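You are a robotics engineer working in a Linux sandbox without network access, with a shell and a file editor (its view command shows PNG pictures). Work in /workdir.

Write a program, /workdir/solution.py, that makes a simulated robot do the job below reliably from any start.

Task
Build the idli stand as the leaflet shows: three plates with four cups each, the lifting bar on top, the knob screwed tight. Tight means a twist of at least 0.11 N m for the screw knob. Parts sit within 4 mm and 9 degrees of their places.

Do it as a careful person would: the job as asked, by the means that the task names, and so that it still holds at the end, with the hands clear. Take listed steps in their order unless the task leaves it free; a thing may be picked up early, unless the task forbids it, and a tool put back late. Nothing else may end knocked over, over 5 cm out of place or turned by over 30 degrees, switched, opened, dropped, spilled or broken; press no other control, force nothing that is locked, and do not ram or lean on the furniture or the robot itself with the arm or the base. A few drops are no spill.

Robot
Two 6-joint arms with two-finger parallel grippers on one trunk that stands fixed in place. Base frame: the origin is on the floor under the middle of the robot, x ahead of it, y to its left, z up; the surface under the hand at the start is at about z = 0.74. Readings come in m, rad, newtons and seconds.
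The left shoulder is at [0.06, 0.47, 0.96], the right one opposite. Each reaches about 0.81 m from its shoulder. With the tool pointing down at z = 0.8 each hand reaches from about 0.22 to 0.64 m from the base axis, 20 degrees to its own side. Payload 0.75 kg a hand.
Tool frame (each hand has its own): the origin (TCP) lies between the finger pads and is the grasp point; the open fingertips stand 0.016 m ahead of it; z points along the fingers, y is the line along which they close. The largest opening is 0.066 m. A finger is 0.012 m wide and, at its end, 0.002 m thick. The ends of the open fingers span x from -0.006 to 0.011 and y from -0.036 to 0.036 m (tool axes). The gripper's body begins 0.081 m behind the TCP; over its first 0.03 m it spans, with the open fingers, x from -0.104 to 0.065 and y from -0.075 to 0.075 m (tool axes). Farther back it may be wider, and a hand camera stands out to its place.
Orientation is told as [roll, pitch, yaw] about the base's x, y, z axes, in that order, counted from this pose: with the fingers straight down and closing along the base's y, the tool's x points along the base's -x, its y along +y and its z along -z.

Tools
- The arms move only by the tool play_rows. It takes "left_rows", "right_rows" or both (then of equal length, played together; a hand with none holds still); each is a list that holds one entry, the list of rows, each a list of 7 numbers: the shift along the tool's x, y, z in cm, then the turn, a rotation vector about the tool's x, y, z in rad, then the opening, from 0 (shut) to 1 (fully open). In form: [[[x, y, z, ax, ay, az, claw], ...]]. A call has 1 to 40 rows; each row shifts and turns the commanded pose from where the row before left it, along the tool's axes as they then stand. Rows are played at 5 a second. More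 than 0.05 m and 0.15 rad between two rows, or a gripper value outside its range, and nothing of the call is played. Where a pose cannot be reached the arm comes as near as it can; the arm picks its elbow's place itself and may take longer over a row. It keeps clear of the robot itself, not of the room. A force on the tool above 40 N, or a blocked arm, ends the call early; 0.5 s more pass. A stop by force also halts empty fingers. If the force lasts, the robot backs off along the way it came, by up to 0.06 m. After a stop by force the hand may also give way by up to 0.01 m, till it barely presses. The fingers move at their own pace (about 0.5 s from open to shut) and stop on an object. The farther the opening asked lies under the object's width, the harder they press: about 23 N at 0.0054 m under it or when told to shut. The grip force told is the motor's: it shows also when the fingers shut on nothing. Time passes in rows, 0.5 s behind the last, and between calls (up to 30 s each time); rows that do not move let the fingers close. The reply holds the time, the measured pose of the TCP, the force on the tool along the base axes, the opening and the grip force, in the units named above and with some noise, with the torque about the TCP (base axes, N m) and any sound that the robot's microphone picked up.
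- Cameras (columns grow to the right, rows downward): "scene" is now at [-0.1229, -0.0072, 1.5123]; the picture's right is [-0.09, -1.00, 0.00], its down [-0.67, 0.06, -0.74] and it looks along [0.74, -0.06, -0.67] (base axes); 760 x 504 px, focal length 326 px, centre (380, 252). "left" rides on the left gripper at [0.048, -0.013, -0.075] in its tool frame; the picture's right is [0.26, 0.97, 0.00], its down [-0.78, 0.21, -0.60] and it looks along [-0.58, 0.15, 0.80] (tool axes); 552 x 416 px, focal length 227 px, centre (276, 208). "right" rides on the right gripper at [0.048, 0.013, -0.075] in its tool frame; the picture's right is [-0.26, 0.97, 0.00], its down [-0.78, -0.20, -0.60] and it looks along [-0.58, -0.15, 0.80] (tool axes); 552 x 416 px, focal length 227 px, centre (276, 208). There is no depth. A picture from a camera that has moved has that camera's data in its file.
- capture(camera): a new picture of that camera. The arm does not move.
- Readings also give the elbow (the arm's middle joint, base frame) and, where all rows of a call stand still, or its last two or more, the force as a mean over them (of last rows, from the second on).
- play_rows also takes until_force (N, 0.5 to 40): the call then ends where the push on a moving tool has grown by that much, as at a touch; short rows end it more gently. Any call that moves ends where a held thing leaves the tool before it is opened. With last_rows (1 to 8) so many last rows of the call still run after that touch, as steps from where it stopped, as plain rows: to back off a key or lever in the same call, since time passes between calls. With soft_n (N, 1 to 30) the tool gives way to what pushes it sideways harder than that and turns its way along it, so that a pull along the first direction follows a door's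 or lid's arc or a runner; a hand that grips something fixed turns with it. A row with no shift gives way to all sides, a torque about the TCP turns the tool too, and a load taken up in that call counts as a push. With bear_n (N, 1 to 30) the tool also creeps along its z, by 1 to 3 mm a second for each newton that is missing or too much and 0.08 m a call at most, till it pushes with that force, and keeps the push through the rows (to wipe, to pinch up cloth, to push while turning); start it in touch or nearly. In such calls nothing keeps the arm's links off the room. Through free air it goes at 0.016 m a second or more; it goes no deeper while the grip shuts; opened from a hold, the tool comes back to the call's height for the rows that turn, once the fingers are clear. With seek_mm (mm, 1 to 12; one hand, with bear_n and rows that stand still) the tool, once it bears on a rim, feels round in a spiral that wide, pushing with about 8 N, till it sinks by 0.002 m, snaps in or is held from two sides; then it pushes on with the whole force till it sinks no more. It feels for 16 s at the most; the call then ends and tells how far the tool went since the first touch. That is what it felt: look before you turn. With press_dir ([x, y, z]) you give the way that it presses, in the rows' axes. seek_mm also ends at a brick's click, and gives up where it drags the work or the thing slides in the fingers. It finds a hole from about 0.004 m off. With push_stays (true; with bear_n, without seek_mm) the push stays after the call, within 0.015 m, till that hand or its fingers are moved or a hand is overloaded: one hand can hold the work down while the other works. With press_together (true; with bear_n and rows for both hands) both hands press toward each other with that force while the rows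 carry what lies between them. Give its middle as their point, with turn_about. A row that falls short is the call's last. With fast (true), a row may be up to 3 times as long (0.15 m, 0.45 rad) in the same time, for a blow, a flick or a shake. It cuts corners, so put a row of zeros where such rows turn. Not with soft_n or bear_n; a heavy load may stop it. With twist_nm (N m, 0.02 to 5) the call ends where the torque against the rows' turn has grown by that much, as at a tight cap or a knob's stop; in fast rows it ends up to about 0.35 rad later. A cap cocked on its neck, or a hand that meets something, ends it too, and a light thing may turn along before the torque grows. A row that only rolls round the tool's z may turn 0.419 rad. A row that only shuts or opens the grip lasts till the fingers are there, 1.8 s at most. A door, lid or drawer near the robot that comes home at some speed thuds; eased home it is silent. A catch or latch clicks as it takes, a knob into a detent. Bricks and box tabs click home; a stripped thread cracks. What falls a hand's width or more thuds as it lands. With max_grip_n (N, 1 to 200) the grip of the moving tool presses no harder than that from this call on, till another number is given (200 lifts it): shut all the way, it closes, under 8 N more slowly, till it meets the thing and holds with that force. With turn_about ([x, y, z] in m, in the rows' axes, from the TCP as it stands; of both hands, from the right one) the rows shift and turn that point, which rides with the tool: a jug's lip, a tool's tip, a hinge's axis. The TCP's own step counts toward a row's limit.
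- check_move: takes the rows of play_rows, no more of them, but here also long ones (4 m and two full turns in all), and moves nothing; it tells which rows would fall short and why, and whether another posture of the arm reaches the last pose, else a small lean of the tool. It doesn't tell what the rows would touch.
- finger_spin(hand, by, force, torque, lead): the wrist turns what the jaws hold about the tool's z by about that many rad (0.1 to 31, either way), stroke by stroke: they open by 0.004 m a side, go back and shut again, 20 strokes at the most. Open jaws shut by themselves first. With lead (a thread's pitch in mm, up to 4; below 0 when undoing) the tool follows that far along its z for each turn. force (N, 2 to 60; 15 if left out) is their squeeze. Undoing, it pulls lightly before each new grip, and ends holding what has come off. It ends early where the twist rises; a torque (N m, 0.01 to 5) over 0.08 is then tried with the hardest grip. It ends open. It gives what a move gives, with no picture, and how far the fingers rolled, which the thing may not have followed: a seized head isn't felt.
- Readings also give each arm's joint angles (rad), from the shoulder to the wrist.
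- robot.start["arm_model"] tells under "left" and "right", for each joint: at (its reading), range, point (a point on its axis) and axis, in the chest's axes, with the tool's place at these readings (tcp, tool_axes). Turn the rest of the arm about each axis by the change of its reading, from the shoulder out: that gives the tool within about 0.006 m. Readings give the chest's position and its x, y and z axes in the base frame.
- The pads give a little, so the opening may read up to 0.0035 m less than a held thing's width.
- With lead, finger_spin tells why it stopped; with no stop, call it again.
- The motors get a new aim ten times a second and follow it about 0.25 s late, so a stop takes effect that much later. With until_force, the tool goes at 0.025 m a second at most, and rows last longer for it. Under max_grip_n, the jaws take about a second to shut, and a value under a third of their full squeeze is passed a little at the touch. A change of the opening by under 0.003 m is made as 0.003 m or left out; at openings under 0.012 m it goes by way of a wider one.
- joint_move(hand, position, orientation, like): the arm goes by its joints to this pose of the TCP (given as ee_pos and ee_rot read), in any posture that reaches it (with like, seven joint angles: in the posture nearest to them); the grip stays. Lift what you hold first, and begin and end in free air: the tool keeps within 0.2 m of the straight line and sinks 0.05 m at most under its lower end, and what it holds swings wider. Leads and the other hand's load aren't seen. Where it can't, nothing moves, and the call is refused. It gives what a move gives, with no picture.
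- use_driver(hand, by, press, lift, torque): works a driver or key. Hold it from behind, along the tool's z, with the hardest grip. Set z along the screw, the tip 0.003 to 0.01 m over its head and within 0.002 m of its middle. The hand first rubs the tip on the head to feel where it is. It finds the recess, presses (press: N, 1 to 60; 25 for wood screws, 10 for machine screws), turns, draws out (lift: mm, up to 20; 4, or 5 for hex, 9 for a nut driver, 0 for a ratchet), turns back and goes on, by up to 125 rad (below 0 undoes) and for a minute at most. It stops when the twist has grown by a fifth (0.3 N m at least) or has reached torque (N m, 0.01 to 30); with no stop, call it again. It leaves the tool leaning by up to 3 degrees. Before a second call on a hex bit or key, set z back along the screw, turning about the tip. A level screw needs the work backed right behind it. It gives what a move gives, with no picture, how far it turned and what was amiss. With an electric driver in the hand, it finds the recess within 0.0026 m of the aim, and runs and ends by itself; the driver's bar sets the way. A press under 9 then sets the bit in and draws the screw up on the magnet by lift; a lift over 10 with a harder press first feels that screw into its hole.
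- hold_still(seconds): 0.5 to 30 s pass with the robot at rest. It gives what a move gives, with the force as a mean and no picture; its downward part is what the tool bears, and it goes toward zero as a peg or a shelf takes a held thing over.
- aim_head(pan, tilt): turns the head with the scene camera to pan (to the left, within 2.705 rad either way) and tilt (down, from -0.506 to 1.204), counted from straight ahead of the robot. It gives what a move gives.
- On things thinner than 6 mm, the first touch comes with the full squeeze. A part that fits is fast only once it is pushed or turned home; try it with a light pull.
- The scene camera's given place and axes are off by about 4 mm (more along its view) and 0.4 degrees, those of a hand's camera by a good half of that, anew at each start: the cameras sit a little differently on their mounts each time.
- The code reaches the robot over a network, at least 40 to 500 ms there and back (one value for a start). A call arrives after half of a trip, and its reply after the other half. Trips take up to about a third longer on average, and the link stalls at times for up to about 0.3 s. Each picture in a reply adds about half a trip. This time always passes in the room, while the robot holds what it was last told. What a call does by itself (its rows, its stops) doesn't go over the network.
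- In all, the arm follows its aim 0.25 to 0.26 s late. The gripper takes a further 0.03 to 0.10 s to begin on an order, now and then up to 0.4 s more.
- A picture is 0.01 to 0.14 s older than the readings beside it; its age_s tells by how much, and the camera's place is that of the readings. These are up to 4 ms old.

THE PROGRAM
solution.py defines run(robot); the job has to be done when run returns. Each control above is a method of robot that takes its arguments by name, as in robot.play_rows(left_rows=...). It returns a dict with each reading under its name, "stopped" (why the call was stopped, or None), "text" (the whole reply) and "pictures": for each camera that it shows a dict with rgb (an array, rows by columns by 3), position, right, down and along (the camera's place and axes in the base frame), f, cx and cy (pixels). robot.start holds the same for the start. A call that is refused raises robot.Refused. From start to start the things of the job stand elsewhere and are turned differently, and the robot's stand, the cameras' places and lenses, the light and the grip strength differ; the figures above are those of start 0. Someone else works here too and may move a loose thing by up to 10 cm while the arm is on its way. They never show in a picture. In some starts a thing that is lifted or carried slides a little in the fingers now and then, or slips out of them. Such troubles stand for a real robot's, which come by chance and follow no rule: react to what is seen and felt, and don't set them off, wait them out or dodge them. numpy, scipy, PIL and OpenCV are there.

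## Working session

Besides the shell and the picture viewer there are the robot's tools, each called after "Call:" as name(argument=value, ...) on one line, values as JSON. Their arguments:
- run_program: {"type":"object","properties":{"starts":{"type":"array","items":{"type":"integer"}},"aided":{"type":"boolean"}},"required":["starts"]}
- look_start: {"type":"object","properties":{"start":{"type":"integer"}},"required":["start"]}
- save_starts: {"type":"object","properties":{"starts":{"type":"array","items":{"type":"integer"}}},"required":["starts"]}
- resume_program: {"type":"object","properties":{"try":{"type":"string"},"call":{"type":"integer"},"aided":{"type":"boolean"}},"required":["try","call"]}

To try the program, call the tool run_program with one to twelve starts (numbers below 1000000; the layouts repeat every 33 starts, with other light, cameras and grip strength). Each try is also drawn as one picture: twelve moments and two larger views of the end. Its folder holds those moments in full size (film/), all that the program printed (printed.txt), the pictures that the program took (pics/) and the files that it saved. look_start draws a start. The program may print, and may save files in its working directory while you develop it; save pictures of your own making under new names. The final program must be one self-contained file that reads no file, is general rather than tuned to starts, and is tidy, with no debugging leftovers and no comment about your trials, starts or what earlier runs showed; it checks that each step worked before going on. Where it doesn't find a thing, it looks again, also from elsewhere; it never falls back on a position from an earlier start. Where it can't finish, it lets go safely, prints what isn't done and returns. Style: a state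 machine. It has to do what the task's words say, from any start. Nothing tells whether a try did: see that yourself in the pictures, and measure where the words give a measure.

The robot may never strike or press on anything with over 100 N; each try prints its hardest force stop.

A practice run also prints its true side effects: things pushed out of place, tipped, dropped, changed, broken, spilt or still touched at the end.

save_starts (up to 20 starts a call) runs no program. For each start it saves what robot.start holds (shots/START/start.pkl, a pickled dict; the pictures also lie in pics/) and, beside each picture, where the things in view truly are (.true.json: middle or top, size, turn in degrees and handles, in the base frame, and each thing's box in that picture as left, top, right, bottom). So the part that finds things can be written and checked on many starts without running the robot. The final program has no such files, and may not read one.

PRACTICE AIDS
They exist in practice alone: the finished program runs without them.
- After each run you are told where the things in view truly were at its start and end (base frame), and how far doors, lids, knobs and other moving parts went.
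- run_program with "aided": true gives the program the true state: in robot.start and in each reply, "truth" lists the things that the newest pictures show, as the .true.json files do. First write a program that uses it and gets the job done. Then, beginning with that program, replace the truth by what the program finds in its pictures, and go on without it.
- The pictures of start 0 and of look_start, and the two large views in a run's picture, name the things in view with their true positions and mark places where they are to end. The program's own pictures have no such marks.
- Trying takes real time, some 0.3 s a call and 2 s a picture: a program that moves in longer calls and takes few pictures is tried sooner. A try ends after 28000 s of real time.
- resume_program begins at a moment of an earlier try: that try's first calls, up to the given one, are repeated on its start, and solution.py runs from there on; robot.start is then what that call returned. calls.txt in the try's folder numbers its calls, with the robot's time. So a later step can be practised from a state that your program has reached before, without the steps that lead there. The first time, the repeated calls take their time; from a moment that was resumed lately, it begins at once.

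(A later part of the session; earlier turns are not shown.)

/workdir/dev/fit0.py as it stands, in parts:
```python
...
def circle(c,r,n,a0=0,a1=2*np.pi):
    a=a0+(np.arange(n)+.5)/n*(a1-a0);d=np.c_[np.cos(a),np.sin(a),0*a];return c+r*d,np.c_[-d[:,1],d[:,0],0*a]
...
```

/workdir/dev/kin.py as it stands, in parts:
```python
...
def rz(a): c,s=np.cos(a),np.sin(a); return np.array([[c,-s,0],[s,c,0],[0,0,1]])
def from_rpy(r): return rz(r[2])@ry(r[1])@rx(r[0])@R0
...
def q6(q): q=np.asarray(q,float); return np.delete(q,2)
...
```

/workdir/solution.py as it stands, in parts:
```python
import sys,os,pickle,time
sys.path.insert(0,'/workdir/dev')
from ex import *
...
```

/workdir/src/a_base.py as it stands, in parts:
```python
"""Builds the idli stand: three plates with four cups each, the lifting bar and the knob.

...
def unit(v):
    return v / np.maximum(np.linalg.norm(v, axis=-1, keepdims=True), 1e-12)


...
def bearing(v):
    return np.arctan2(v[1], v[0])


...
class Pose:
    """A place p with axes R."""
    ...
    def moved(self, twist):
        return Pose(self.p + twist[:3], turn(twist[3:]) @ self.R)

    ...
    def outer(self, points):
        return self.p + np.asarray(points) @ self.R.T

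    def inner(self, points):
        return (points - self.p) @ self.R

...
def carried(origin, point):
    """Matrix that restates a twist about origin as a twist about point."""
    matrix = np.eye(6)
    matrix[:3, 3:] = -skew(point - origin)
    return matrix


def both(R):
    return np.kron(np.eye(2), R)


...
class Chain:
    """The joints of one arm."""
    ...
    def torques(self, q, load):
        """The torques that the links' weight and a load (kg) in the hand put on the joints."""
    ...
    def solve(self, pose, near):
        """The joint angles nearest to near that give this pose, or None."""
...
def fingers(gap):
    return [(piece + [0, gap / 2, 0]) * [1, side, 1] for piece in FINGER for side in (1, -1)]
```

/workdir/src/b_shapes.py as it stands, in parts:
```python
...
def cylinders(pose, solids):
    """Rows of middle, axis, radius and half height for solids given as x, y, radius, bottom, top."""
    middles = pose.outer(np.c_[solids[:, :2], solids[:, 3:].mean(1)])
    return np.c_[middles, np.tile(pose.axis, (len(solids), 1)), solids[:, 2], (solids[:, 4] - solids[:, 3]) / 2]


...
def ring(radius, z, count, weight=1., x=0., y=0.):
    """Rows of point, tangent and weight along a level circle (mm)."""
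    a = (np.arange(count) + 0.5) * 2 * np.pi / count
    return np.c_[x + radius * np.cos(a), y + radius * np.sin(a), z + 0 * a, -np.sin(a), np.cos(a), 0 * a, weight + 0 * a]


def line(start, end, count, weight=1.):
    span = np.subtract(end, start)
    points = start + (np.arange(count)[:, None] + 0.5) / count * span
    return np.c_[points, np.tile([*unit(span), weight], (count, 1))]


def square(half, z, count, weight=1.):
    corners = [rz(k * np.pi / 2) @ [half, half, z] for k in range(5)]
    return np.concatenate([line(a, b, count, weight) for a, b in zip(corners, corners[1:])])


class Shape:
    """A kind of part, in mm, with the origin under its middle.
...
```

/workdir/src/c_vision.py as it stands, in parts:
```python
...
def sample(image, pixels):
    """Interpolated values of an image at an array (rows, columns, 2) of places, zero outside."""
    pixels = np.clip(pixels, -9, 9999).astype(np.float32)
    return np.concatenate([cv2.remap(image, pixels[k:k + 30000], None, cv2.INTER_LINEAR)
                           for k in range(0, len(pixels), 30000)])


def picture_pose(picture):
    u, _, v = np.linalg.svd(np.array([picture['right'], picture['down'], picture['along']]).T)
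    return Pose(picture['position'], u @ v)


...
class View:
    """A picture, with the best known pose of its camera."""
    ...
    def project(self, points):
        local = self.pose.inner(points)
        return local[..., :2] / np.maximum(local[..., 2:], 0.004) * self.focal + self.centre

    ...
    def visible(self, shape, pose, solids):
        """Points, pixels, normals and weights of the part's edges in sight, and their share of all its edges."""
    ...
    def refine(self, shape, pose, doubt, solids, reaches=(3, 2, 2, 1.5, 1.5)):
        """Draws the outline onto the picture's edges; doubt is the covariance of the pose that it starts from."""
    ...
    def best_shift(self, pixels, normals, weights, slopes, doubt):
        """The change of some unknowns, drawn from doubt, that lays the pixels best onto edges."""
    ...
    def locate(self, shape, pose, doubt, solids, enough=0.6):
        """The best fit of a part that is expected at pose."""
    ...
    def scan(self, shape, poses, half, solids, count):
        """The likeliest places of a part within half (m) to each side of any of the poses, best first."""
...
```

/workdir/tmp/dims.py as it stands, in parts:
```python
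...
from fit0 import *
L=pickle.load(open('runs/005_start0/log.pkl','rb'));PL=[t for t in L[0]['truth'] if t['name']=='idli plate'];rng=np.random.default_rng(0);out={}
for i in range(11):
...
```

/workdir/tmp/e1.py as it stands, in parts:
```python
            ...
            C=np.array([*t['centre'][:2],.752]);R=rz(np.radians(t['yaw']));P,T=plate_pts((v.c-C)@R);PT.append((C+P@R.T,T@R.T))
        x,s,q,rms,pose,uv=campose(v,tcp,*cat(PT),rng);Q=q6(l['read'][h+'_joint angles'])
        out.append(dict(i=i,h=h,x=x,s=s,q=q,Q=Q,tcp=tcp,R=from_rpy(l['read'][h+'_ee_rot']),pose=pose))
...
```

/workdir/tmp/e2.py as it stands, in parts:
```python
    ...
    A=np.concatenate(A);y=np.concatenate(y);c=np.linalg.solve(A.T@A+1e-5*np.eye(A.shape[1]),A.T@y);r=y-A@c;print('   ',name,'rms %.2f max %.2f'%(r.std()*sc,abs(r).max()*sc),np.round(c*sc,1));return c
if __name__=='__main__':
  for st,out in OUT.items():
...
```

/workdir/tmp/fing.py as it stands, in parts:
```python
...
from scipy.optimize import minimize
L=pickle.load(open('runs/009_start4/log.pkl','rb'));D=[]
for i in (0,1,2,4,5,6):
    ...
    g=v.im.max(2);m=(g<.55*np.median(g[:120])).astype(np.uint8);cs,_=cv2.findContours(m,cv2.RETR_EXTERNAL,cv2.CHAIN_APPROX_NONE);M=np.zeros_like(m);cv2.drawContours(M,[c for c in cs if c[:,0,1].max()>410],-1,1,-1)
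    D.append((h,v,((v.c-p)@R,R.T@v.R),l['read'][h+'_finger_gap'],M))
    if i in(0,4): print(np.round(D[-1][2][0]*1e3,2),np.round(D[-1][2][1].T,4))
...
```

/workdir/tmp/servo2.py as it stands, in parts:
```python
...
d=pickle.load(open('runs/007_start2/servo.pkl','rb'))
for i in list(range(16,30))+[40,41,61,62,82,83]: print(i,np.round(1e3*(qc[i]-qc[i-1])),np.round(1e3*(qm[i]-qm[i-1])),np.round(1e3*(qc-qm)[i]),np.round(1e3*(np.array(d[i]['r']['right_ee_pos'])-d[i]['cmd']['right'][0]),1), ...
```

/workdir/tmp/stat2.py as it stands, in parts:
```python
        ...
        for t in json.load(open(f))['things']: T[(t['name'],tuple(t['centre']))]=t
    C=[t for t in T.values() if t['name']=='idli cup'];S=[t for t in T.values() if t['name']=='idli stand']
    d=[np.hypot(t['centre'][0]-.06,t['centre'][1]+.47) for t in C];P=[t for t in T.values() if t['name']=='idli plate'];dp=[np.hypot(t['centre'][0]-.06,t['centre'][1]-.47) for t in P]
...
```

```bash
cd /workdir && cat > src/d_estimate.py <<'E'

# ---------------------------------------------------------------- what is known about the room and the arms

def spread(*sigmas):
    """Covariance of a pose from the standard deviations of x, y, z (mm) and of the turns about them (degrees)."""
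    return np.diag((np.array(sigmas) * np.repeat([MM, DEG], 3)) ** 2)


class Estimate:
    """One Kalman filter over the arms' errors, the cameras' mounts and the parts' poses."""

    def __init__(self):
        self.covariance, self.members = np.zeros((0, 0)), []

    def enrol(self, member, doubt):
        member.span = slice(len(self.covariance), len(self.covariance) + len(doubt))
        self.covariance = np.pad(self.covariance, (0, len(doubt)))
        self.members.append(member)
        self.fade(member.span, 0, doubt)

    def fade(self, span, keep, added):
        self.covariance[span] *= keep
        self.covariance[:, span] *= keep
        self.covariance[span, span] += added

    def blank(self):
        return np.zeros((6, len(self.covariance)))

    def correct(self, rows, values, limit):
        """Takes in rows @ change = values (unit noise), unless that is more surprising than limit."""
        cross = self.covariance @ rows.T
        inverse = np.linalg.inv(rows @ cross + np.eye(len(values)))
        if values @ inverse @ values > limit:
            return False
        change = cross @ inverse @ values
        self.covariance -= cross @ inverse @ cross.T
        self.covariance = (self.covariance + self.covariance.T) / 2
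        for member in self.members:
            member.adjust(change[member.span])
        return True


class Wrist:
    """Where an arm's tool truly is, given its joint readings.

    The unknowns are the joints' zero errors, their bending under load, a shift of the whole arm, and a small
    rest that changes with the posture.
    """

    REST = spread(0.45, 0.45, 0.45, 0.15, 0.15, 0.15)

    def __init__(self, estimate, chain, q):
        self.estimate, self.chain, self.q, self.seen_at, self.load = estimate, chain, q, q, 0.
        self.errors = np.zeros(19)
        sigmas = np.r_[DEG * np.array([0.6, 0.5, 0.5, 2, 2, 4]), 0.001, 0.0015, 0.004, 0.004, [1.5 * MM] * 3]
        estimate.enrol(self, np.diag(np.r_[sigmas ** 2, np.diag(self.REST)]))

    def adjust(self, change):
        self.errors += change

    def slack(self, q):
        return self.errors[:6] + np.r_[0, self.errors[6:10], 0] * self.chain.torques(q, self.load)

    def pose(self):
        return (self.chain.pose(self.q + self.slack(self.q)) + self.errors[10:13]).moved(self.errors[13:])

    def reading(self, pose, near):
        """The joint readings at which the tool truly has this pose, or None."""
        slack = self.slack(near)
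        q = self.chain.solve(pose.moved(-self.errors[13:]) + -self.errors[10:13], near + slack)
        return None if q is None else q - self.slack(q - slack)

    def slopes(self, point):
        jacobian, matrix = self.chain.jacobian(self.q + self.slack(self.q)), self.estimate.blank()
        bending = (jacobian * self.chain.torques(self.q, self.load))[:, 1:5]
        matrix[:, self.span] = carried(self.pose().p, point) @ np.c_[jacobian, bending, np.eye(6, 3), np.eye(6)]
        return matrix

    def age(self):
        """Lets the posture's own error fade by how far the arm has moved since its last picture."""
        keep = np.exp(-0.05 - np.linalg.norm(self.q - self.seen_at) / 0.6)
        self.errors[13:] *= keep
        self.estimate.fade(slice(self.span.stop - 6, self.span.stop), keep, (1 - keep ** 2) * self.REST)
        self.seen_at = self.q


class Body:
    """Something with an estimated pose, at rest in the room or riding on a wrist."""

    def __init__(self, estimate, local, doubt, wrist=None):
        self.estimate, self.local, self.wrist = estimate, local, wrist
        estimate.enrol(self, doubt)

    def adjust(self, change):
        self.local = self.local.moved(change)

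    def frame(self):
        return self.wrist.pose() if self.wrist else Pose()

    def pose(self):
        return self.frame() @ self.local

    def slopes(self, point):
        matrix = self.wrist.slopes(point) if self.wrist else self.estimate.blank()
        matrix[:, self.span] = carried(self.pose().p, point) @ both(self.frame().R)
        return matrix

    def reset(self, pose, doubt, wrist=None):
        """Forgets all about the body but that it is near this pose."""
        self.wrist = wrist
        self.local = self.frame().inverse() @ pose
        self.estimate.fade(self.span, 0, both(self.frame().R.T) @ doubt @ both(self.frame().R))

    def loosen(self, doubt):
        self.estimate.fade(self.span, 1, both(self.frame().R.T) @ doubt @ both(self.frame().R))


class Camera(Body):
    gap = None

    def blinds(self):
        """Convex pieces that stand in the camera's way."""
        return [self.frame().outer(piece) for piece in fingers(self.gap)] if self.wrist else []


class Part(Body):
    def __init__(self, estimate, shape, pose, doubt):
        super().__init__(estimate, pose, doubt)
        self.shape, self.mounted = shape, False

    def middle(self):
        return self.pose().outer(self.shape.height / 2 * UP)

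    def solids(self):
        return cylinders(self.pose(), self.shape.solids)

    def relative_slopes(self, camera):
        point = self.pose().p
        return self.slopes(point) - camera.slopes(point)

    def doubt(self, camera):
        """Covariance of the pose as this camera would see it."""
        slopes = self.relative_slopes(camera)
        return slopes @ self.estimate.covariance @ slopes.T

    def take_in(self, fit, view, limit):
        """Uses a fit to improve all estimates; refuses one that contradicts them."""
        pose = self.pose()
        found = self.nearest_twin(view.camera.pose() @ view.pose.inverse() @ fit.pose)
        u, strengths, v = np.linalg.svd(fit.rows, full_matrices=False)
        rows = strengths[:, None] * v
        soften = np.linalg.inv(np.linalg.cholesky(np.eye(6) + rows @ spread(*[0.15] * 6) @ rows.T))
        values = u.T @ fit.values + rows @ (found - pose)
        return self.estimate.correct(soften @ rows @ self.relative_slopes(view.camera), soften @ values, limit)

    def nearest_twin(self, pose):
        """Of the poses in which the part looks the same as in this one, the nearest to its own."""
        M = pose.R.T @ self.pose().R
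        angle, period = np.arctan2(M[1, 0] - M[0, 1], M[0, 0] + M[1, 1]), self.shape.period
        return Pose(pose.p, pose.R @ rz(np.round(angle / period) * period if period else angle))

E
cat > dev/lib.py <<'E'
import glob,sys,types,pickle,numpy as np,cv2
np.set_printoptions(precision=3,suppress=True,linewidth=200)
def source(): return '\n'.join(open(f).read().rstrip('\n')+'\n' for f in sorted(glob.glob('/workdir/src/[a-z]_*.py'))).replace('\n\n\n\n','\n\n\n')
def load():
    open('/workdir/tmp/core.py','w').write(source());sys.path.insert(0,'/workdir/tmp');import core;return core
def overlay(view,items,sc=2,box=None,rgb=None,text=None):
    """items: list of pixel arrays"""
    im=np.clip(view.image[:,:,::-1] if rgb is None else rgb[:,:,::-1],0,255).astype(np.uint8);im=cv2.resize(im,None,fx=sc,fy=sc,interpolation=cv2.INTER_CUBIC)
    for uv,c in items:
        for p in uv:
            if abs(p).max()<3000: cv2.circle(im,tuple(int(round(x)) for x in (p+.5)*sc-.5),1 if sc>2 else 0,c,-1) if sc>2 else cv2.rectangle(im,tuple(int(round(x)) for x in (p+.5)*sc-1),tuple(int(round(x)) for x in (p+.5)*sc),c,-1)
    if isinstance(box,str):
        uv=np.concatenate([i[0] for i in items]);box=[*np.clip(uv.min(0)-10,0,None),*(uv.max(0)+10)]
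    if box is not None: b=[int(x*sc) for x in box];im=im[b[1]:b[3],b[0]:b[2]]
    if view.image.shape[0]==416: im=im[::-1,::-1]
    im=np.ascontiguousarray(im)
    if text: cv2.putText(im,text,(2,12),0,.42,(0,0,0),3);cv2.putText(im,text,(2,12),0,.42,(0,255,255),1)
    return im
def tile(ims,out,W=1700):
    rows=[[]];x=0
    for m in ims:
        if x+m.shape[1]>W and rows[-1]: rows.append([]);x=0
        rows[-1].append(m);x+=m.shape[1]
    W=max(sum(m.shape[1] for m in r) for r in rows);O=np.zeros((sum(max(m.shape[0] for m in r) for r in rows),W,3),np.uint8);y=0
    for r in rows:
        x=0
        for m in r: O[y:y+m.shape[0],x:x+m.shape[1]]=m;x+=m.shape[1]
        y+=max(m.shape[0] for m in r)
    cv2.imwrite(out,O)
E
cat > tmp/cal.py <<'E'
# offline: calibrate from logs with things seeded from truth
import sys;sys.path[:0]=['/workdir/dev']
from lib import *
c=load();from core import *
import kin
def truth_pose(t):
    R=rz(t['yaw']*DEG);return Pose(np.array(t['centre'])-[0,0,t['size'][2]/2],R)
class Off:
    def __init__(s,L,seed=1.):
        s.e=Estimate();s.w={};s.c={};s.nom={};s.parts=[];s.L=L
        for h in('left','right'):
            ls=[l for l in L if l['cam']==h]
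            if not ls: continue
            l=ls[0];T=Pose(l['read'][h+'_ee_pos'],kin.from_rpy(l['read'][h+'_ee_rot']));s.nom[h]=T.inverse()@picture_pose(l['pic'])
            s.w[h]=Wrist(s.e,Chain(h),kin.q6(l['read'][h+'_joint angles']));s.c[h]=Camera(s.e,s.nom[h],spread(1.6,1.6,1.6,.2,.2,.2),s.w[h])
        for t in L[0]['truth']:
            sh={'idli plate':PLATE,'idli cup':CUP,'idli stand':STAND}[t['name']]
            if t['tilt']>2: continue
            p=Part(s.e,sh,truth_pose(t),spread(seed,seed,.1 if sh is STAND else seed/2,*([.01]*2 if sh is STAND else [seed/2]*2),seed));p.t=t;s.parts.append(p)
    def view(s,l):
        h=l['cam'];w=s.w[h];q=kin.q6(l['read'][h+'_joint angles']);T=picture_pose(l['pic'])@s.nom[h].inverse()
        J=w.chain.jacobian(q);W=np.r_[[1e4]*3,[3e3]*3];w.q=q+np.linalg.solve((J.T*W**2)@J+np.eye(6)*1e3**2,(J.T*W**2)@(T-w.chain.pose(q)));w.age();s.c[h].gap=l['read'][h+'_finger_gap'];return View(l['pic'],s.c[h])
    def solids(s,no): return np.concatenate([p.solids() for p in s.parts if p is not no]+[np.zeros((0,8))])
    def acquire(s,v):
        w=v.camera.wrist;A=[v.visible(p.shape,p.pose(),s.solids(p)) for p in s.parts];P,U,N,W=[np.concatenate([a[k] for a in A]) for k in range(4)]
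        k=slice(None,None,max(1,len(P)//400));P,U,N,W=P[k],U[k],N[k],W[k]
        H=-w.slopes(v.pose.p)[:,w.span][:,:6];d=s.e.covariance[w.span,w.span][:6,:6]
        w.errors[:6]+=v.best_shift(U,N,W,v.slopes(P,v.pose.p)@H,d);v.pose=v.camera.pose()
    def look(s,v,kinds,thr=.45,verbose=0):
        out=[]
        for p in sorted(s.parts,key=lambda p:np.linalg.norm(p.pose().p-v.pose.p)/p.shape.radius):
            v.pose=v.camera.pose();so=s.solids(p)
            if np.linalg.norm(p.pose().p-v.pose.p)>.45 or v.visible(p.shape,p.pose(),so)[4]<.3: continue
            f=v.locate(p.shape,p.pose(),2*p.doubt(v.camera)+spread(1,1,1,1,1,1),so);ok=None
            if f.quality>thr and p.shape in kinds: ok=p.take_in(f,v,40)
            out.append((p,f,ok))
        v.pose=v.camera.pose();return out
if __name__=='__main__':
  import time
  for st in (12,23):
    L=pickle.load(open(f'/workdir/runs/008_start{st}/log.pkl','rb'));o=Off(L);first=set();t0=time.time();Q={};poses={}
    for i,l in enumerate(L[1:],1):
        v=o.view(l)
        if l['cam'] not in first: o.acquire(v);first.add(l['cam'])
        before=v.camera.wrist.pose();r=o.look(v,[PLATE]);d=v.camera.wrist.pose()-before;poses[i]=v.pose
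        for p,f,ok in r: Q.setdefault(p.shape.name,[]).append((f.quality,ok is False))
        Q.setdefault('jump'+l['cam'],[]).append((np.linalg.norm(d[:3])*1e3,np.linalg.norm(d[3:])/DEG))
    print(st,time.time()-t0)
    for k,q in Q.items(): q=np.array(q,float);print(k,len(q),np.percentile(q[:,0],[5,25,50,75,95]),q[:,1].mean(),np.round(q[:18:3,0],1) if 'jump' in k else '')
    for h,w in o.w.items(): print(h,w.errors[:6]/DEG,w.errors[6:13]*1e3,(o.c[h].local-o.nom[h])*np.repeat([1e3,1/DEG],3),'\n   sd',(np.sqrt(np.diag(o.e.covariance))[w.span][:13]*np.r_[[1/DEG]*6,[1e3]*7]))
    print([np.round((p.pose()-truth_pose(p.t))*np.repeat([1e3,1/DEG],3),1) for p in o.parts if p.shape is PLATE])
    pickle.dump({i:(p.p,p.R) for i,p in poses.items()},open(f'/workdir/tmp/poses{st}.pkl','wb'))
E
python tmp/cal.py
```

```text
12 10.264536619186401
plate 142 [0.864 0.892 0.91  0.934 0.956] 0.0 
jumpleft 45 [0.068 0.132 0.205 0.288 0.897] 0.06391106660103488 [1.6 0.8 2.1 0.6 0.9 0.4]
stand 46 [0.545 0.607 0.673 0.726 0.865] 0.0 
jumpright 45 [0.    0.031 0.102 0.184 0.551] 0.053612005366475854 [5.3 1.7 0.4 0.4 0.2 0.2]
cup 55 [0.75  0.808 0.858 0.899 0.939] 0.0 
left [-0.676 -0.115  0.015  1.79   1.853 -1.916] [ 0.142 -0.25   0.595  1.043  4.48   0.743 -0.164] [ 2.12  -2.442 -1.54  -0.014 -0.033  0.021] 
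   sd [0.116 0.16  0.219 0.048 0.095 0.211 0.198 0.997 2.609 2.576 0.739 0.867 0.933]
right [-0.069 -0.411  0.044  0.632 -0.534  5.841] [ 0.289  0.796  1.011 -0.179  0.044 -1.235 -1.021] [ 1.567  1.103 -0.777 -0.014  0.179 -0.01 ] 
   sd [0.099 0.266 0.306 0.067 0.046 0.224 0.303 1.173 2.426 2.622 1.251 0.935 1.126]
[array([-0.9,  0.2,  0.2,  0. , -0.1,  0.1]), array([-0.4,  0.3, -0.1,  0.1, -0.1,  0.2]), array([-0.8, -0.3,  0. ,  0.1, -0.1,  0.1])]
23 9.156619310379028
plate 138 [0.877 0.907 0.921 0.941 0.971] 0.0 
jumpleft 45 [0.051 0.104 0.153 0.232 0.628] 0.06918990283836893 [0.9 0.6 0.4 0.8 0.2 0.1]
stand 31 [0.389 0.574 0.661 0.713 0.866] 0.0 
jumpright 45 [0.    0.055 0.122 0.241 0.878] 0.06354120422811342 [1.3 0.  0.  0.  0.9 0.1]
cup 57 [0.739 0.783 0.815 0.846 0.868] 0.0 
left [-0.241 -0.375  0.098  1.122 -0.781  0.184] [-0.     0.071  1.378  1.074 -2.997  1.708 -1.845] [ 1.669 -0.985 -1.043 -0.332 -0.344  0.008] 
   sd [0.103 0.162 0.226 0.053 0.083 0.211 0.165 0.988 2.644 2.327 0.749 0.902 0.935]
right [ 0.532 -0.178 -0.099 -1.529  0.612  3.193] [-0.061  0.203  1.772  0.554  0.557  0.159 -1.083] [ 2.142  0.75   0.646 -0.187 -0.184 -0.003] 
   sd [0.095 0.294 0.321 0.085 0.134 0.22  0.356 1.168 2.727 3.39  1.192 0.971 1.188]
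[array([ 0.4, -0.4,  0.5,  0.1, -0.3, -0.1]), array([ 0.2, -0.3,  0.4,  0. , -0.4, -0.1]), array([ 0.5, -0.1, -0.5,  0. , -0.4, -0.1])]
```

```bash
cd /workdir && sed -i 's/0.004, 0.004, \[1.5 \* MM\] \* 3\]/0.004, 0.004, [2.5 * MM] * 3]/' src/d_estimate.py && cat > tmp/prof.py <<'E'
import sys;sys.path[:0]=['/workdir/dev','/workdir/tmp']
from cal import *
class Fixed:
    wrist=None
    def __init__(s,p): s.p=p
    def pose(s): return s.p
    def blinds(s): return []
def tiles(x0,x1,y0,y1,z,yaws=(0,),d=.1): return [Pose([x,y,z],rz(a)) for x in np.arange(x0,x1,d) for y in np.arange(y0,y1,d) for a in yaws]
def session(run):
    L=pickle.load(open(f'/workdir/runs/{run}/log.pkl','rb'));o=Off(L);first=set();VS=[]
    if '005' in run: L=L[:16]
    if '009' in run: L=L[10:14]
    for i,l in enumerate(L):
        if l['cam']=='scene': continue
        v=o.view(l)
        if l['cam'] not in first: o.acquire(v);first.add(l['cam'])
        if not any(p.shape is KNOB for p in o.parts) and (('005' in run and i==4) or ('008' in run and i>=6)):
            found=[]
            for sh,ya in((KNOB,(0,)),(BAR,np.arange(18)*10*DEG)):
                C=[v.refine(sh,p,spread(5,5,.1,.1,.1,8),o.solids(None)) for p in v.scan(sh,tiles(.3,.6,.12,.35,MAT,ya),.05,o.solids(None),8)]
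                C=[f for f in C if f.share>.7 and sample(v.image,v.project(f.pose.outer([[0,0,.02] if sh is KNOB else [.03,0,.01]]))[None]).mean()<80]
                if C: found.append((sh,max(C,key=lambda f:f.quality)))
            if len(found)==2:
                for sh,f in found: o.parts.append(Part(o.e,sh,f.pose,spread(3,3,.1,.1,.1,3)));print(run,i,sh.name,f.pose.p,f.quality)
        r=o.look(v,[PLATE,CUP,KNOB,BAR,STAND]);VS.append((v,[p for p,f,ok in r],l))
        v.blind=v.free
    return o,VS
def maps(items,rs,zs):
    ringm=np.zeros((len(zs),len(rs)));rw=ringm.copy();fl=ringm.copy();fw=ringm.copy()
    for v,pose,so,own in items:
        eye=pose.inner(v.pose.p);w=1/np.linalg.norm(eye)**2;a=np.arange(60)*2*np.pi/60;D=np.c_[np.cos(a),np.sin(a),0*a];T=np.c_[-D[:,1],D[:,0],0*a]
        def grad(P,T):
            P=pose.outer(P);u=v.project(P);t=unit(v.project(P+1e-4*T@pose.R.T)-u);n=t[:,::-1]*[1,-1]
            g=np.linalg.norm(sample(v.image,(u+.5*n)[None])-sample(v.image,(u-.5*n)[None]),axis=2)[0]-np.linalg.norm(sample(v.image,(u+.5*t)[None])-sample(v.image,(u-.5*t)[None]),axis=2)[0]
            return np.clip(g,-30,30),(sample(v.free,u[None])[0]>.99)
        for j,z in enumerate(zs):
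            P=(rs[:,None,None]*D+[0,0,z]).reshape(-1,3);g,k=grad(P,np.tile(T,(len(rs),1)));ringm[j]+=w*(g*k).reshape(len(rs),-1).sum(1);rw[j]+=w*k.reshape(len(rs),-1).sum(1)
            for s in(1,-1):
                b=bearing(eye)+s*np.arccos(rs/np.hypot(*eye[:2]));g,k=grad(np.c_[rs*np.cos(b),rs*np.sin(b),z+0*rs],np.tile(UP,(len(rs),1)));ww=w*(np.hypot(*eye[:2])/np.linalg.norm(eye))**6;fl[j]+=ww*g*k;fw[j]+=ww*k
    return ringm/(rw+1e-9),fl/(fw+1e-9)
def show(M,rs,zs,sc):
    im=cv2.applyColorMap(np.clip(M/M.max()*255,0,255).astype(np.uint8)[::-1],cv2.COLORMAP_JET);im=cv2.resize(im,None,fx=sc,fy=sc,interpolation=cv2.INTER_NEAREST)
    for k,r in enumerate(rs*1e3):
        if abs(r/5-round(r/5))<1e-3: cv2.line(im,(k*sc+sc//2,0),(k*sc+sc//2,9999),(255,255,255),1);cv2.putText(im,'%.0f'%r,(k*sc+4,12),0,.4,(255,255,255))
    for k,r in enumerate(zs[::-1]*1e3):
        if abs(r/5-round(r/5))<1e-3: cv2.line(im,(0,k*sc+sc//2),(9999,k*sc+sc//2),(255,255,255),1);cv2.putText(im,'%.0f'%r,(2,k*sc),0,.4,(255,255,255))
    return np.pad(im,((0,4),(0,4),(0,0)))
if __name__=='__main__':
    S=[session(r) for r in('005_start0','008_start12','008_start23','009_start4')];ims=[];A=lambda a,b:np.arange(a,b+.1,.5)*MM
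    for sh,dmax,rs,zs in((CUP,.17,A(8,28),A(-3,37)),(KNOB,.2,A(3,21),A(-3,32)),(BAR,.2,A(5,16),A(-3,18)),(STAND,.27,A(62,76),A(-3,14)),(STAND,.2,A(4,16),A(0,33)),(STAND,.2,A(0,9),A(168,206))):
        it=[(v,p.pose(),None,None) for o,VS in S for v,ps,l in VS for p in ps if p.shape is sh and np.linalg.norm(p.pose().outer([0,0,zs.mean()])-v.pose.p)<dmax];print(sh.name,len(it))
        ims+=[show(m,rs,zs,6) for m in maps(it,rs,zs)]
    tile(ims,'/workdir/tmp/a.png')
E
time python tmp/prof.py
```

```text
008_start12 6 knob [0.387 0.237 0.749] 0.19802133058143964
008_start12 6 bar [0.392 0.205 0.749] 0.6343960245534895
008_start23 6 knob [0.329 0.341 0.749] 0.2751195213867734
008_start23 6 bar [0.492 0.156 0.749] 0.6343135582048878
cup 5
knob 0
bar 0
stand 8
stand 3
stand 50/workdir/tmp/prof.py:42: RuntimeWarning: invalid value encountered in divide
  im=cv2.applyColorMap(np.clip(M/M.max()*255,0,255).astype(np.uint8)[::-1],cv2.COLORMAP_JET);im=cv2.resize(im,None,fx=sc,fy=sc,interpolation=cv2.INTER_NEAREST)
/workdir/tmp/prof.py:42: RuntimeWarning: invalid value encountered in cast
  im=cv2.applyColorMap(np.clip(M/M.max()*255,0,255).astype(np.uint8)[::-1],cv2.COLORMAP_JET);im=cv2.resize(im,None,fx=sc,fy=sc,interpolation=cv2.INTER_NEAREST)

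real	0m43.519s
user	0m58.226s
sys	0m2.763s
```

View /workdir/tmp/a.png

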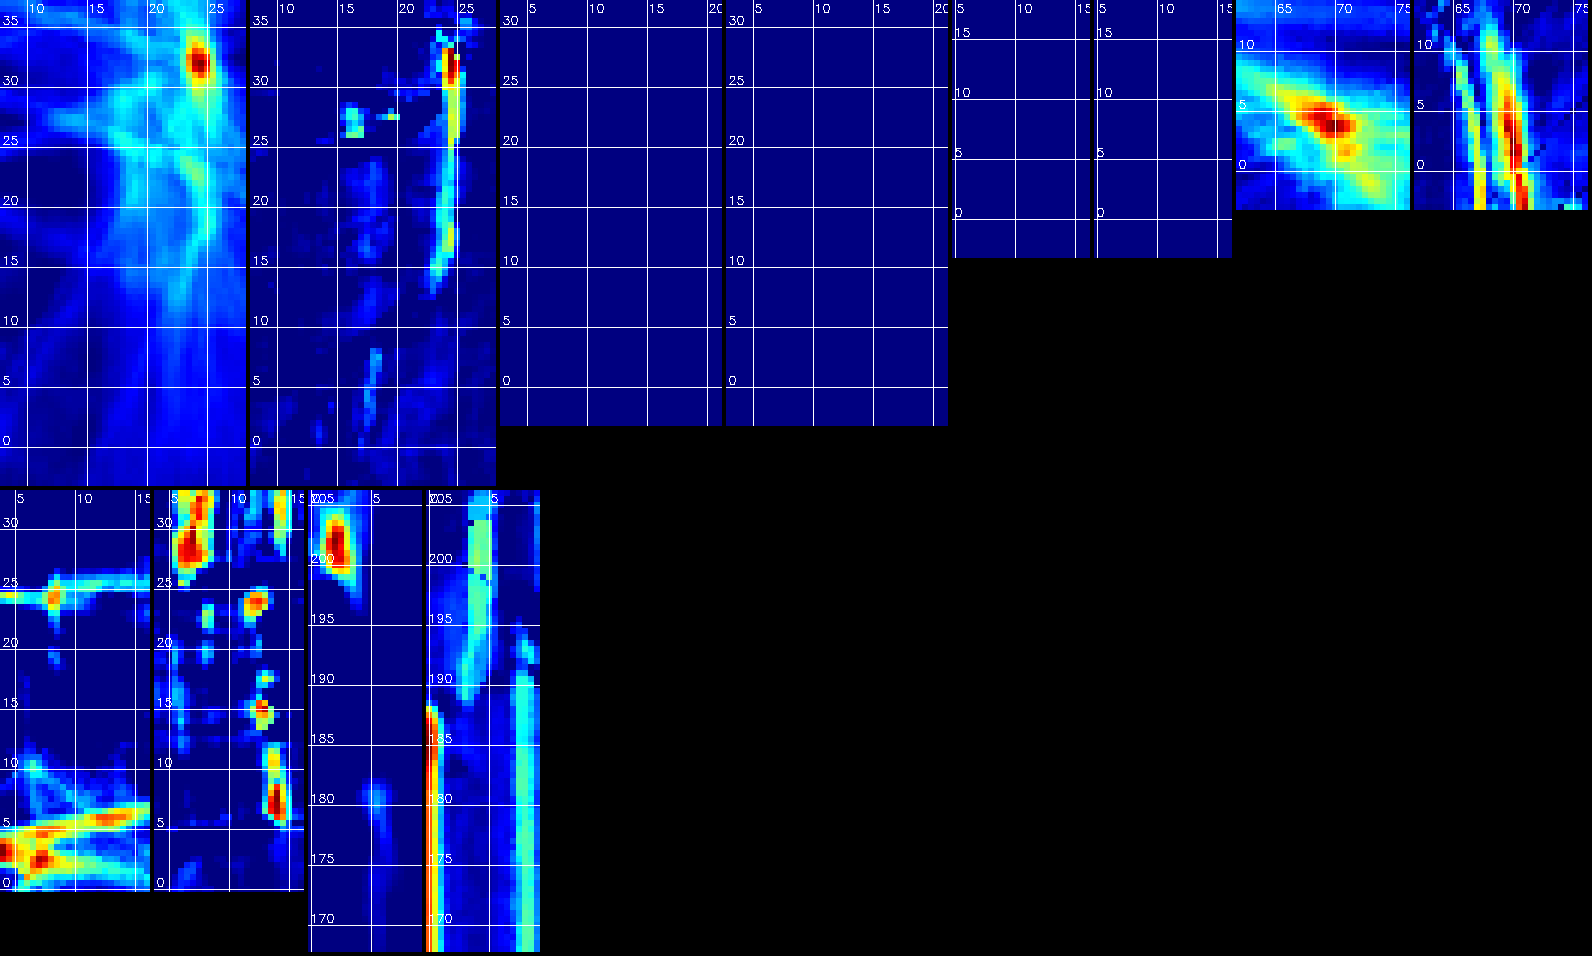

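```bash
cd /workdir && cat > tmp/tri.py <<'E'
import sys;sys.path[:0]=['/workdir/dev','/workdir/tmp']
from cal import *
L=pickle.load(open('/workdir/runs/005_start0/log.pkl','rb'));o=Off(L);VS={};first=set()
for i,l in enumerate(L[:20]):
    v=o.view(l)
    if l['cam'] not in first: o.acquire(v);first.add(l['cam'])
    r=o.look(v,[PLATE,CUP] if i<16 else []);VS[i]=v
def ray(i,x,y): v=VS[i];u=np.array([551-x,415-y]);return v.pose.p,unit(v.pose.R@np.r_[(u-v.centre)/v.focal,1])
def tri(*a):
    A=np.zeros((3,3));b=np.zeros(3)
    for k in a: c,d=ray(*k);M=np.eye(3)-np.outer(d,d);A+=M;b+=M@c
    return np.linalg.solve(A,b)
if __name__=='__main__':
    print('bore',tri((3,308.5,254.5),(4,290,288),(5,245.5,230),(6,274.5,213.5),(7,283,243.5)))
    print('end',tri((3,213,272),(4,213,306),(5,104,238)))
    print('knobtop',tri((3,343,314),(4,309,352),(5,322,237)))
    print('tip',tri((8,315,113),(10,293,131),(11,287,167),(12,279,164)))
E
python tmp/tri.py
```

```text
bore [0.393 0.163 0.751]
end [0.396 0.214 0.759]
knobtop [0.367 0.162 0.773]
tip [ 0.53  -0.049  0.941]
```

```bash
cd /workdir && cat > tmp/tri2.py <<'E'
from tri import *
b=tri((3,308.5,254.5),(4,290,288),(5,245.5,230));k=tri((3,343,314),(4,309,352),(5,322,237));print(b*1e3,k*1e3)
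from scipy.optimize import minimize
def fitdims(build,x0,views,pose0,steps,rounds=14):
    rng=np.random.default_rng(0);x=np.r_[0,0,0,x0];C=np.diag(np.r_[1,1,2,steps]**2.)
    G={}
    def score(x):
        sh=build(*x[3:]);pose=Pose(pose0.p+[x[0]*MM,x[1]*MM,0],rz(x[2]*DEG)@pose0.R);s=0
        for i,so in views:
            v=VS[i];P,u,n,w,_=v.visible(sh,pose,so);g=np.linalg.norm(sample(v.image,(u+.7*n)[None])-sample(v.image,(u-.7*n)[None]),axis=2)[0];s+=(np.sqrt(g)*w).sum()/w.sum()
        return s
    for it in range(rounds):
        X=rng.multivariate_normal(x,C,150);sc=np.array([score(y) for y in X]);B=X[np.argsort(-sc)[:15]];C=.5*C+.5*(B-x).T@(B-x)/15;x=B.mean(0)
    print(np.round(x,1),score(x));return build(*x[3:]),Pose(pose0.p+[x[0]*MM,x[1]*MM,0],rz(x[2]*DEG)@pose0.R)
def knob(rt,zt,rh,z1,z0,rn): return Shape('knob',0,.02,[ring(rt,zt,28,.6),ring(rh,z0,28,.7),ring(rn,0,14,.5)],[(0,0,rh,z0,z1),(0,0,rt,z1-1,zt),(0,0,rn,0,z0+1)],cones=[(rh,z0,rh,z1,4,1),(rh,z1,rt,zt,2,1),(rn,0,rn,z0,3,1)])
def bar(rh,h,sq,end,hw,z0,z1): return Shape('bar',np.pi,.03,[ring(rh,h,16,.5),ring(rh,0,12,.5),square(sq,h,3)],[(0,0,rh,0,h)]+[(x,0,hw-1,z0+.5,z1-.5) for x in(-42,-30,-18,18,30,42)],boxes=[((s*(end+11)/2,0,(z0+z1)/2),((end-11)/2,hw,(z1-z0)/2),3,.1) for s in(1,-1)])
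N=np.zeros((0,8));kp=Pose([*k[:2],MAT])
K,kp=fitdims(knob,[13,(k[2]-MAT)*1e3,15.5,20,9,9],[(i,N) for i in(3,4,5)],kp,[1,1,1,2,2,1.5],20);ks=cylinders(kp,K.solids)
B,bp=fitdims(bar,[11,(b[2]-MAT)*1e3,5.3,50,9,1,12],[(i,ks) for i in(3,4,5)],Pose([*b[:2],MAT],rz(87*DEG)),[.7,1,.3,2,1,1,1],20)
ims=[overlay(VS[i],[(VS[i].visible(K,kp,N)[1],(0,0,255)),(VS[i].visible(B,bp,ks)[1],(0,255,255))],3,'fit',(255*(L[i]['pic']['rgb']/255.)**.5)) for i in(3,4,5)]
def cup(rr,rb,zb,r1,r0): return Shape('cup',0,.04,[ring(rr,32,48),ring(rb,zb,36,.5),ring(r0,0,20,.5)],[(0,0,rb,zb,32),(0,0,(r0+r1)/2,8,zb+1),(0,0,r0,0,9)],cones=[(rb,zb,rb,32,5,1),(r0,0,r1,zb,5,1)])
p=min((p for p in o.parts if p.shape is CUP),key=lambda p:np.linalg.norm(p.pose().p-[.381,-.35,.749]));so=o.solids(p)
Cu,cp=fitdims(cup,[24.2,24.5,18,19.5,16],[(i,so) for i in(13,14,15)],p.pose(),[.3,.3,1,1,1.5]);ims+=[overlay(VS[i],[(VS[i].visible(Cu,cp,so)[1],(0,0,255))],3,'fit',L[i]['pic']['rgb']) for i in(13,15)]
def stand(zb,zt,rc0,rc1,zc,hp,zp,rt): return Shape('stand',np.pi/2,.9,[ring(70,zb,60),ring(rc1,zc,16,1),ring(rc0,zt,16,1)],[(0,0,70,0,zb),(0,0,rc1,zt,zc),(0,0,5.2,24,zp),(0,0,3,179,202)],cones=[(rc0,zt,rc1,zc,6,1),(rt,189,rt,199,5,1)],boxes=[((0,0,(zp+zc)/2),(hp,hp,(zp-zc)/2),4,.6)])
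p=[p for p in o.parts if p.shape is STAND][0];t=tri((8,315,113),(10,293,131),(11,287,167),(12,279,164))
St,sp=fitdims(stand,[4,5.5,14,12,24.5,5,180,3],[(i,N) for i in(8,9,10,11,12)],Pose([*t[:2],TABLE],p.pose().R),[1,1,1,1,1,.3,2,.3],20);ims+=[overlay(VS[i],[(VS[i].visible(St,sp,N)[1],(0,0,255))],2,'fit',L[i]['pic']['rgb']) for i in(8,9,10,12)]
tile(ims,'/workdir/tmp/a.png')
E
cd tmp && time python tri2.py
```

```text
[396.043 167.781 761.562] [367.007 161.905 773.448]
[-2.4 -4.9 -4.9 14.9 16.1 14.4 -5.1 -4.  14. ] 8.49978465538468
[-2.6 -7.6 -4.3 13.7 14.2  5.6 42.8  8.4  2.4 11.9] 13.411489506898159
[-0.   0.5  1.1 24.8 24.7 17.7 20.1 15.7] 21.765726304145286
[ -1.4   0.1  -0.3   4.4   6.5  10.7  12.5  25.8   4.7 182.4   2.7] 26.625817643128624
real	0m46.084s
user	0m47.976s
sys	0m0.199s
```

View /workdir/tmp/a.png

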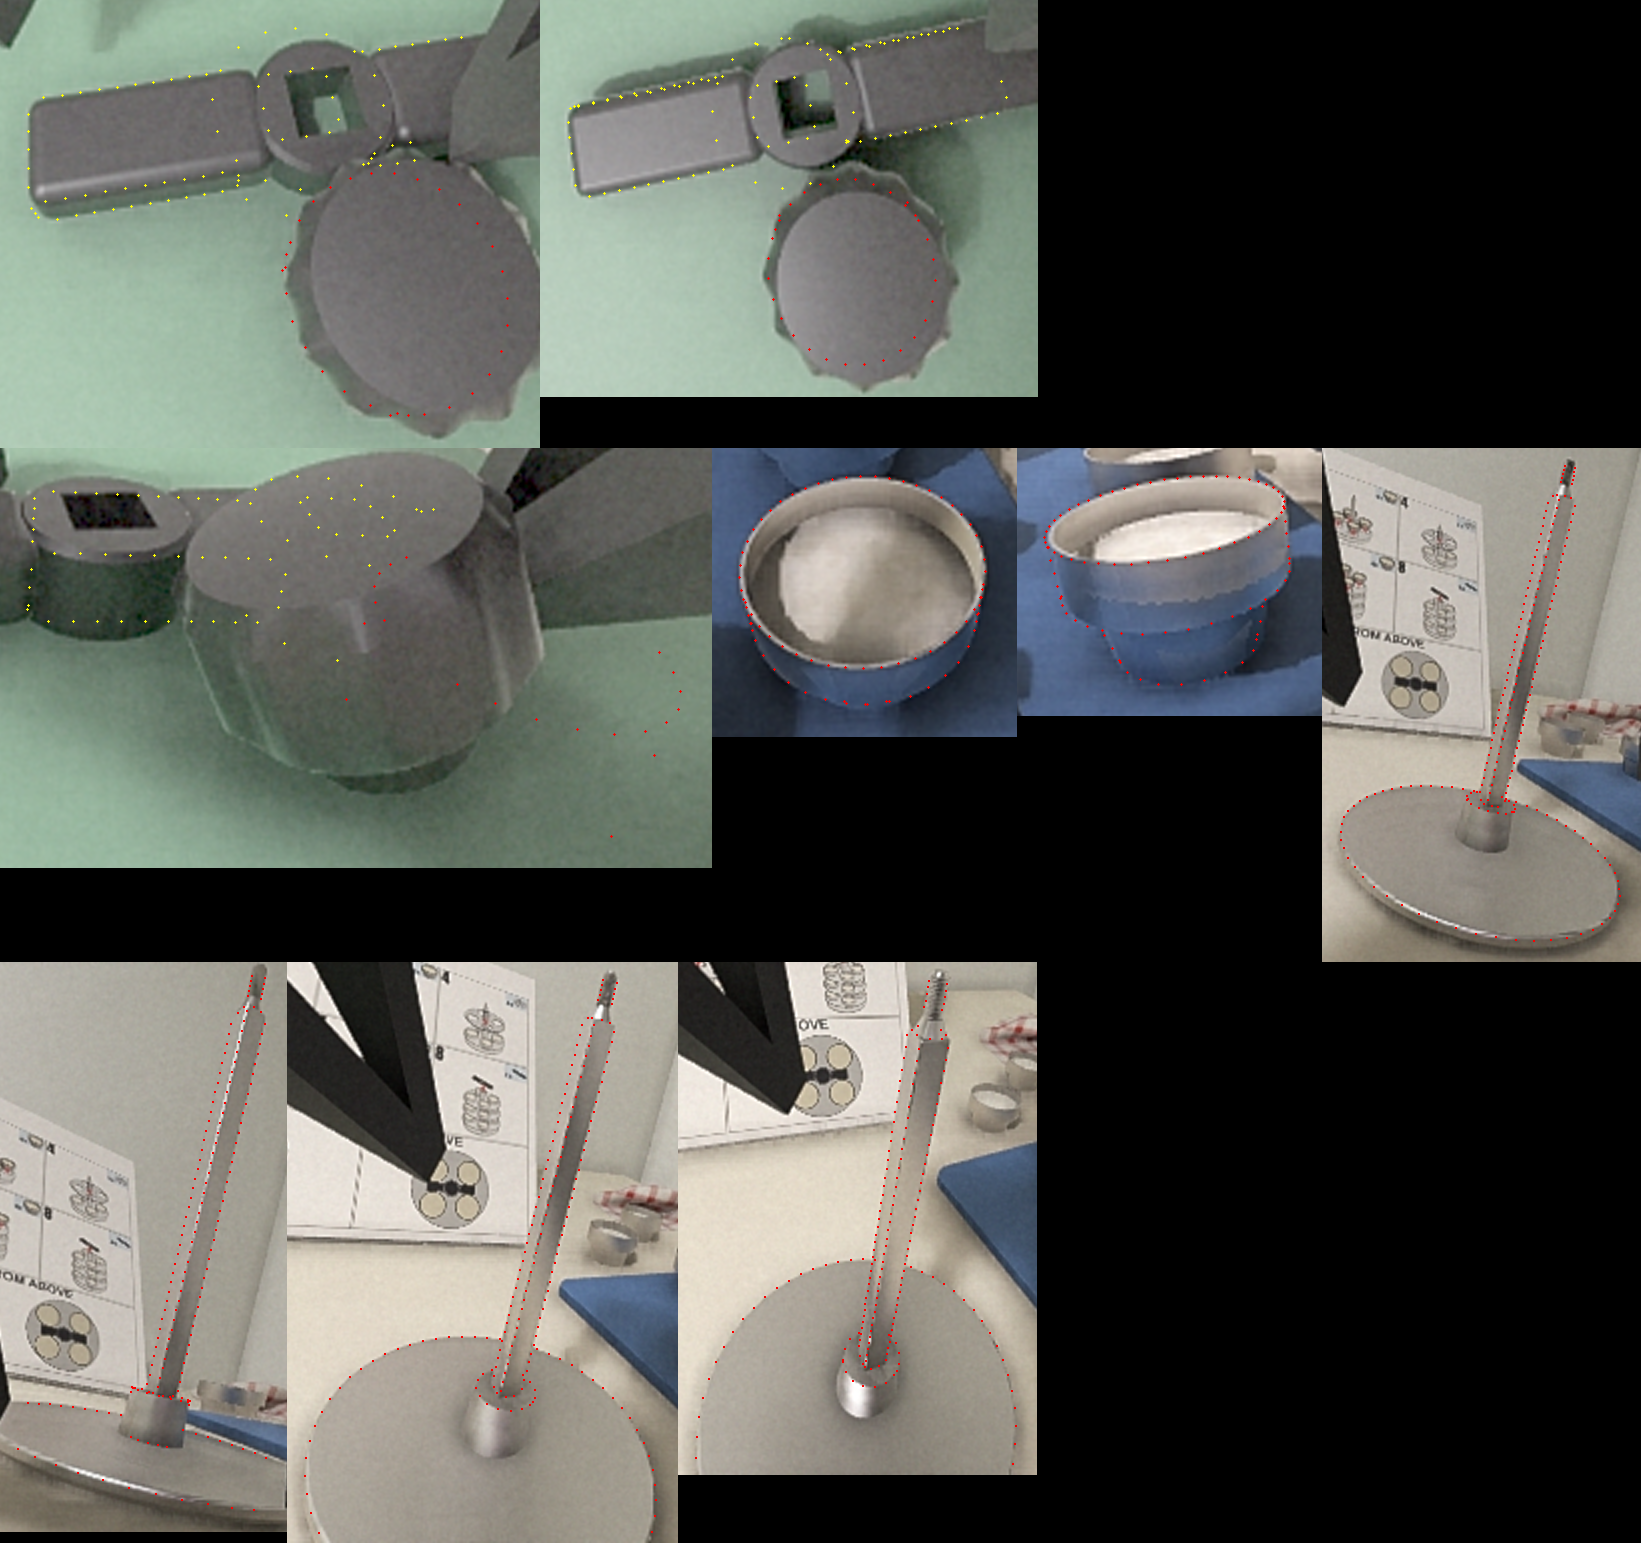

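```bash
cd /workdir && cat > tmp/body.py <<'E'
from cal import *
L=pickle.load(open('/workdir/runs/009_start4/log.pkl','rb'));ims=[]
for i,ax in((8,0),(9,1)):
    l=L[i];T=Pose(l['read']['right_ee_pos'],kin.from_rpy(l['read']['right_ee_rot']));C=picture_pose(l['pic']);print(T.inner(C.p))
    a,z=np.meshgrid(np.arange(-130,130,.4),np.arange(-230,50,.4));P=np.zeros(a.shape+(3,));P[...,ax]=a;P[...,2]=z
    X=C.inner(T.outer(P*MM));uv=X[...,:2]/X[...,2:]*227.2+[275.5,207.5];im=sample((255*(l['pic']['rgb'][:,:,::-1]/255.)**.5).astype(np.uint8),uv)
    for k in range(-120,130,20): x=int((k+130)/.4);cv2.line(im,(x,0),(x,999),(255,128,0),1);cv2.putText(im,str(k),(x+2,690),0,.4,(0,0,255))
    for k in range(-220,50,20): y=int((k+230)/.4);cv2.line(im,(0,y),(999,y),(255,128,0),1);cv2.putText(im,str(k),(2,y-2),0,.4,(0,0,255))
    ims.append(im)
tile(ims,'/workdir/tmp/a.png')
E
cd tmp && python body.py
```

```text
[ 0.013  0.222 -0.053]
[-0.221  0.015 -0.054]
```

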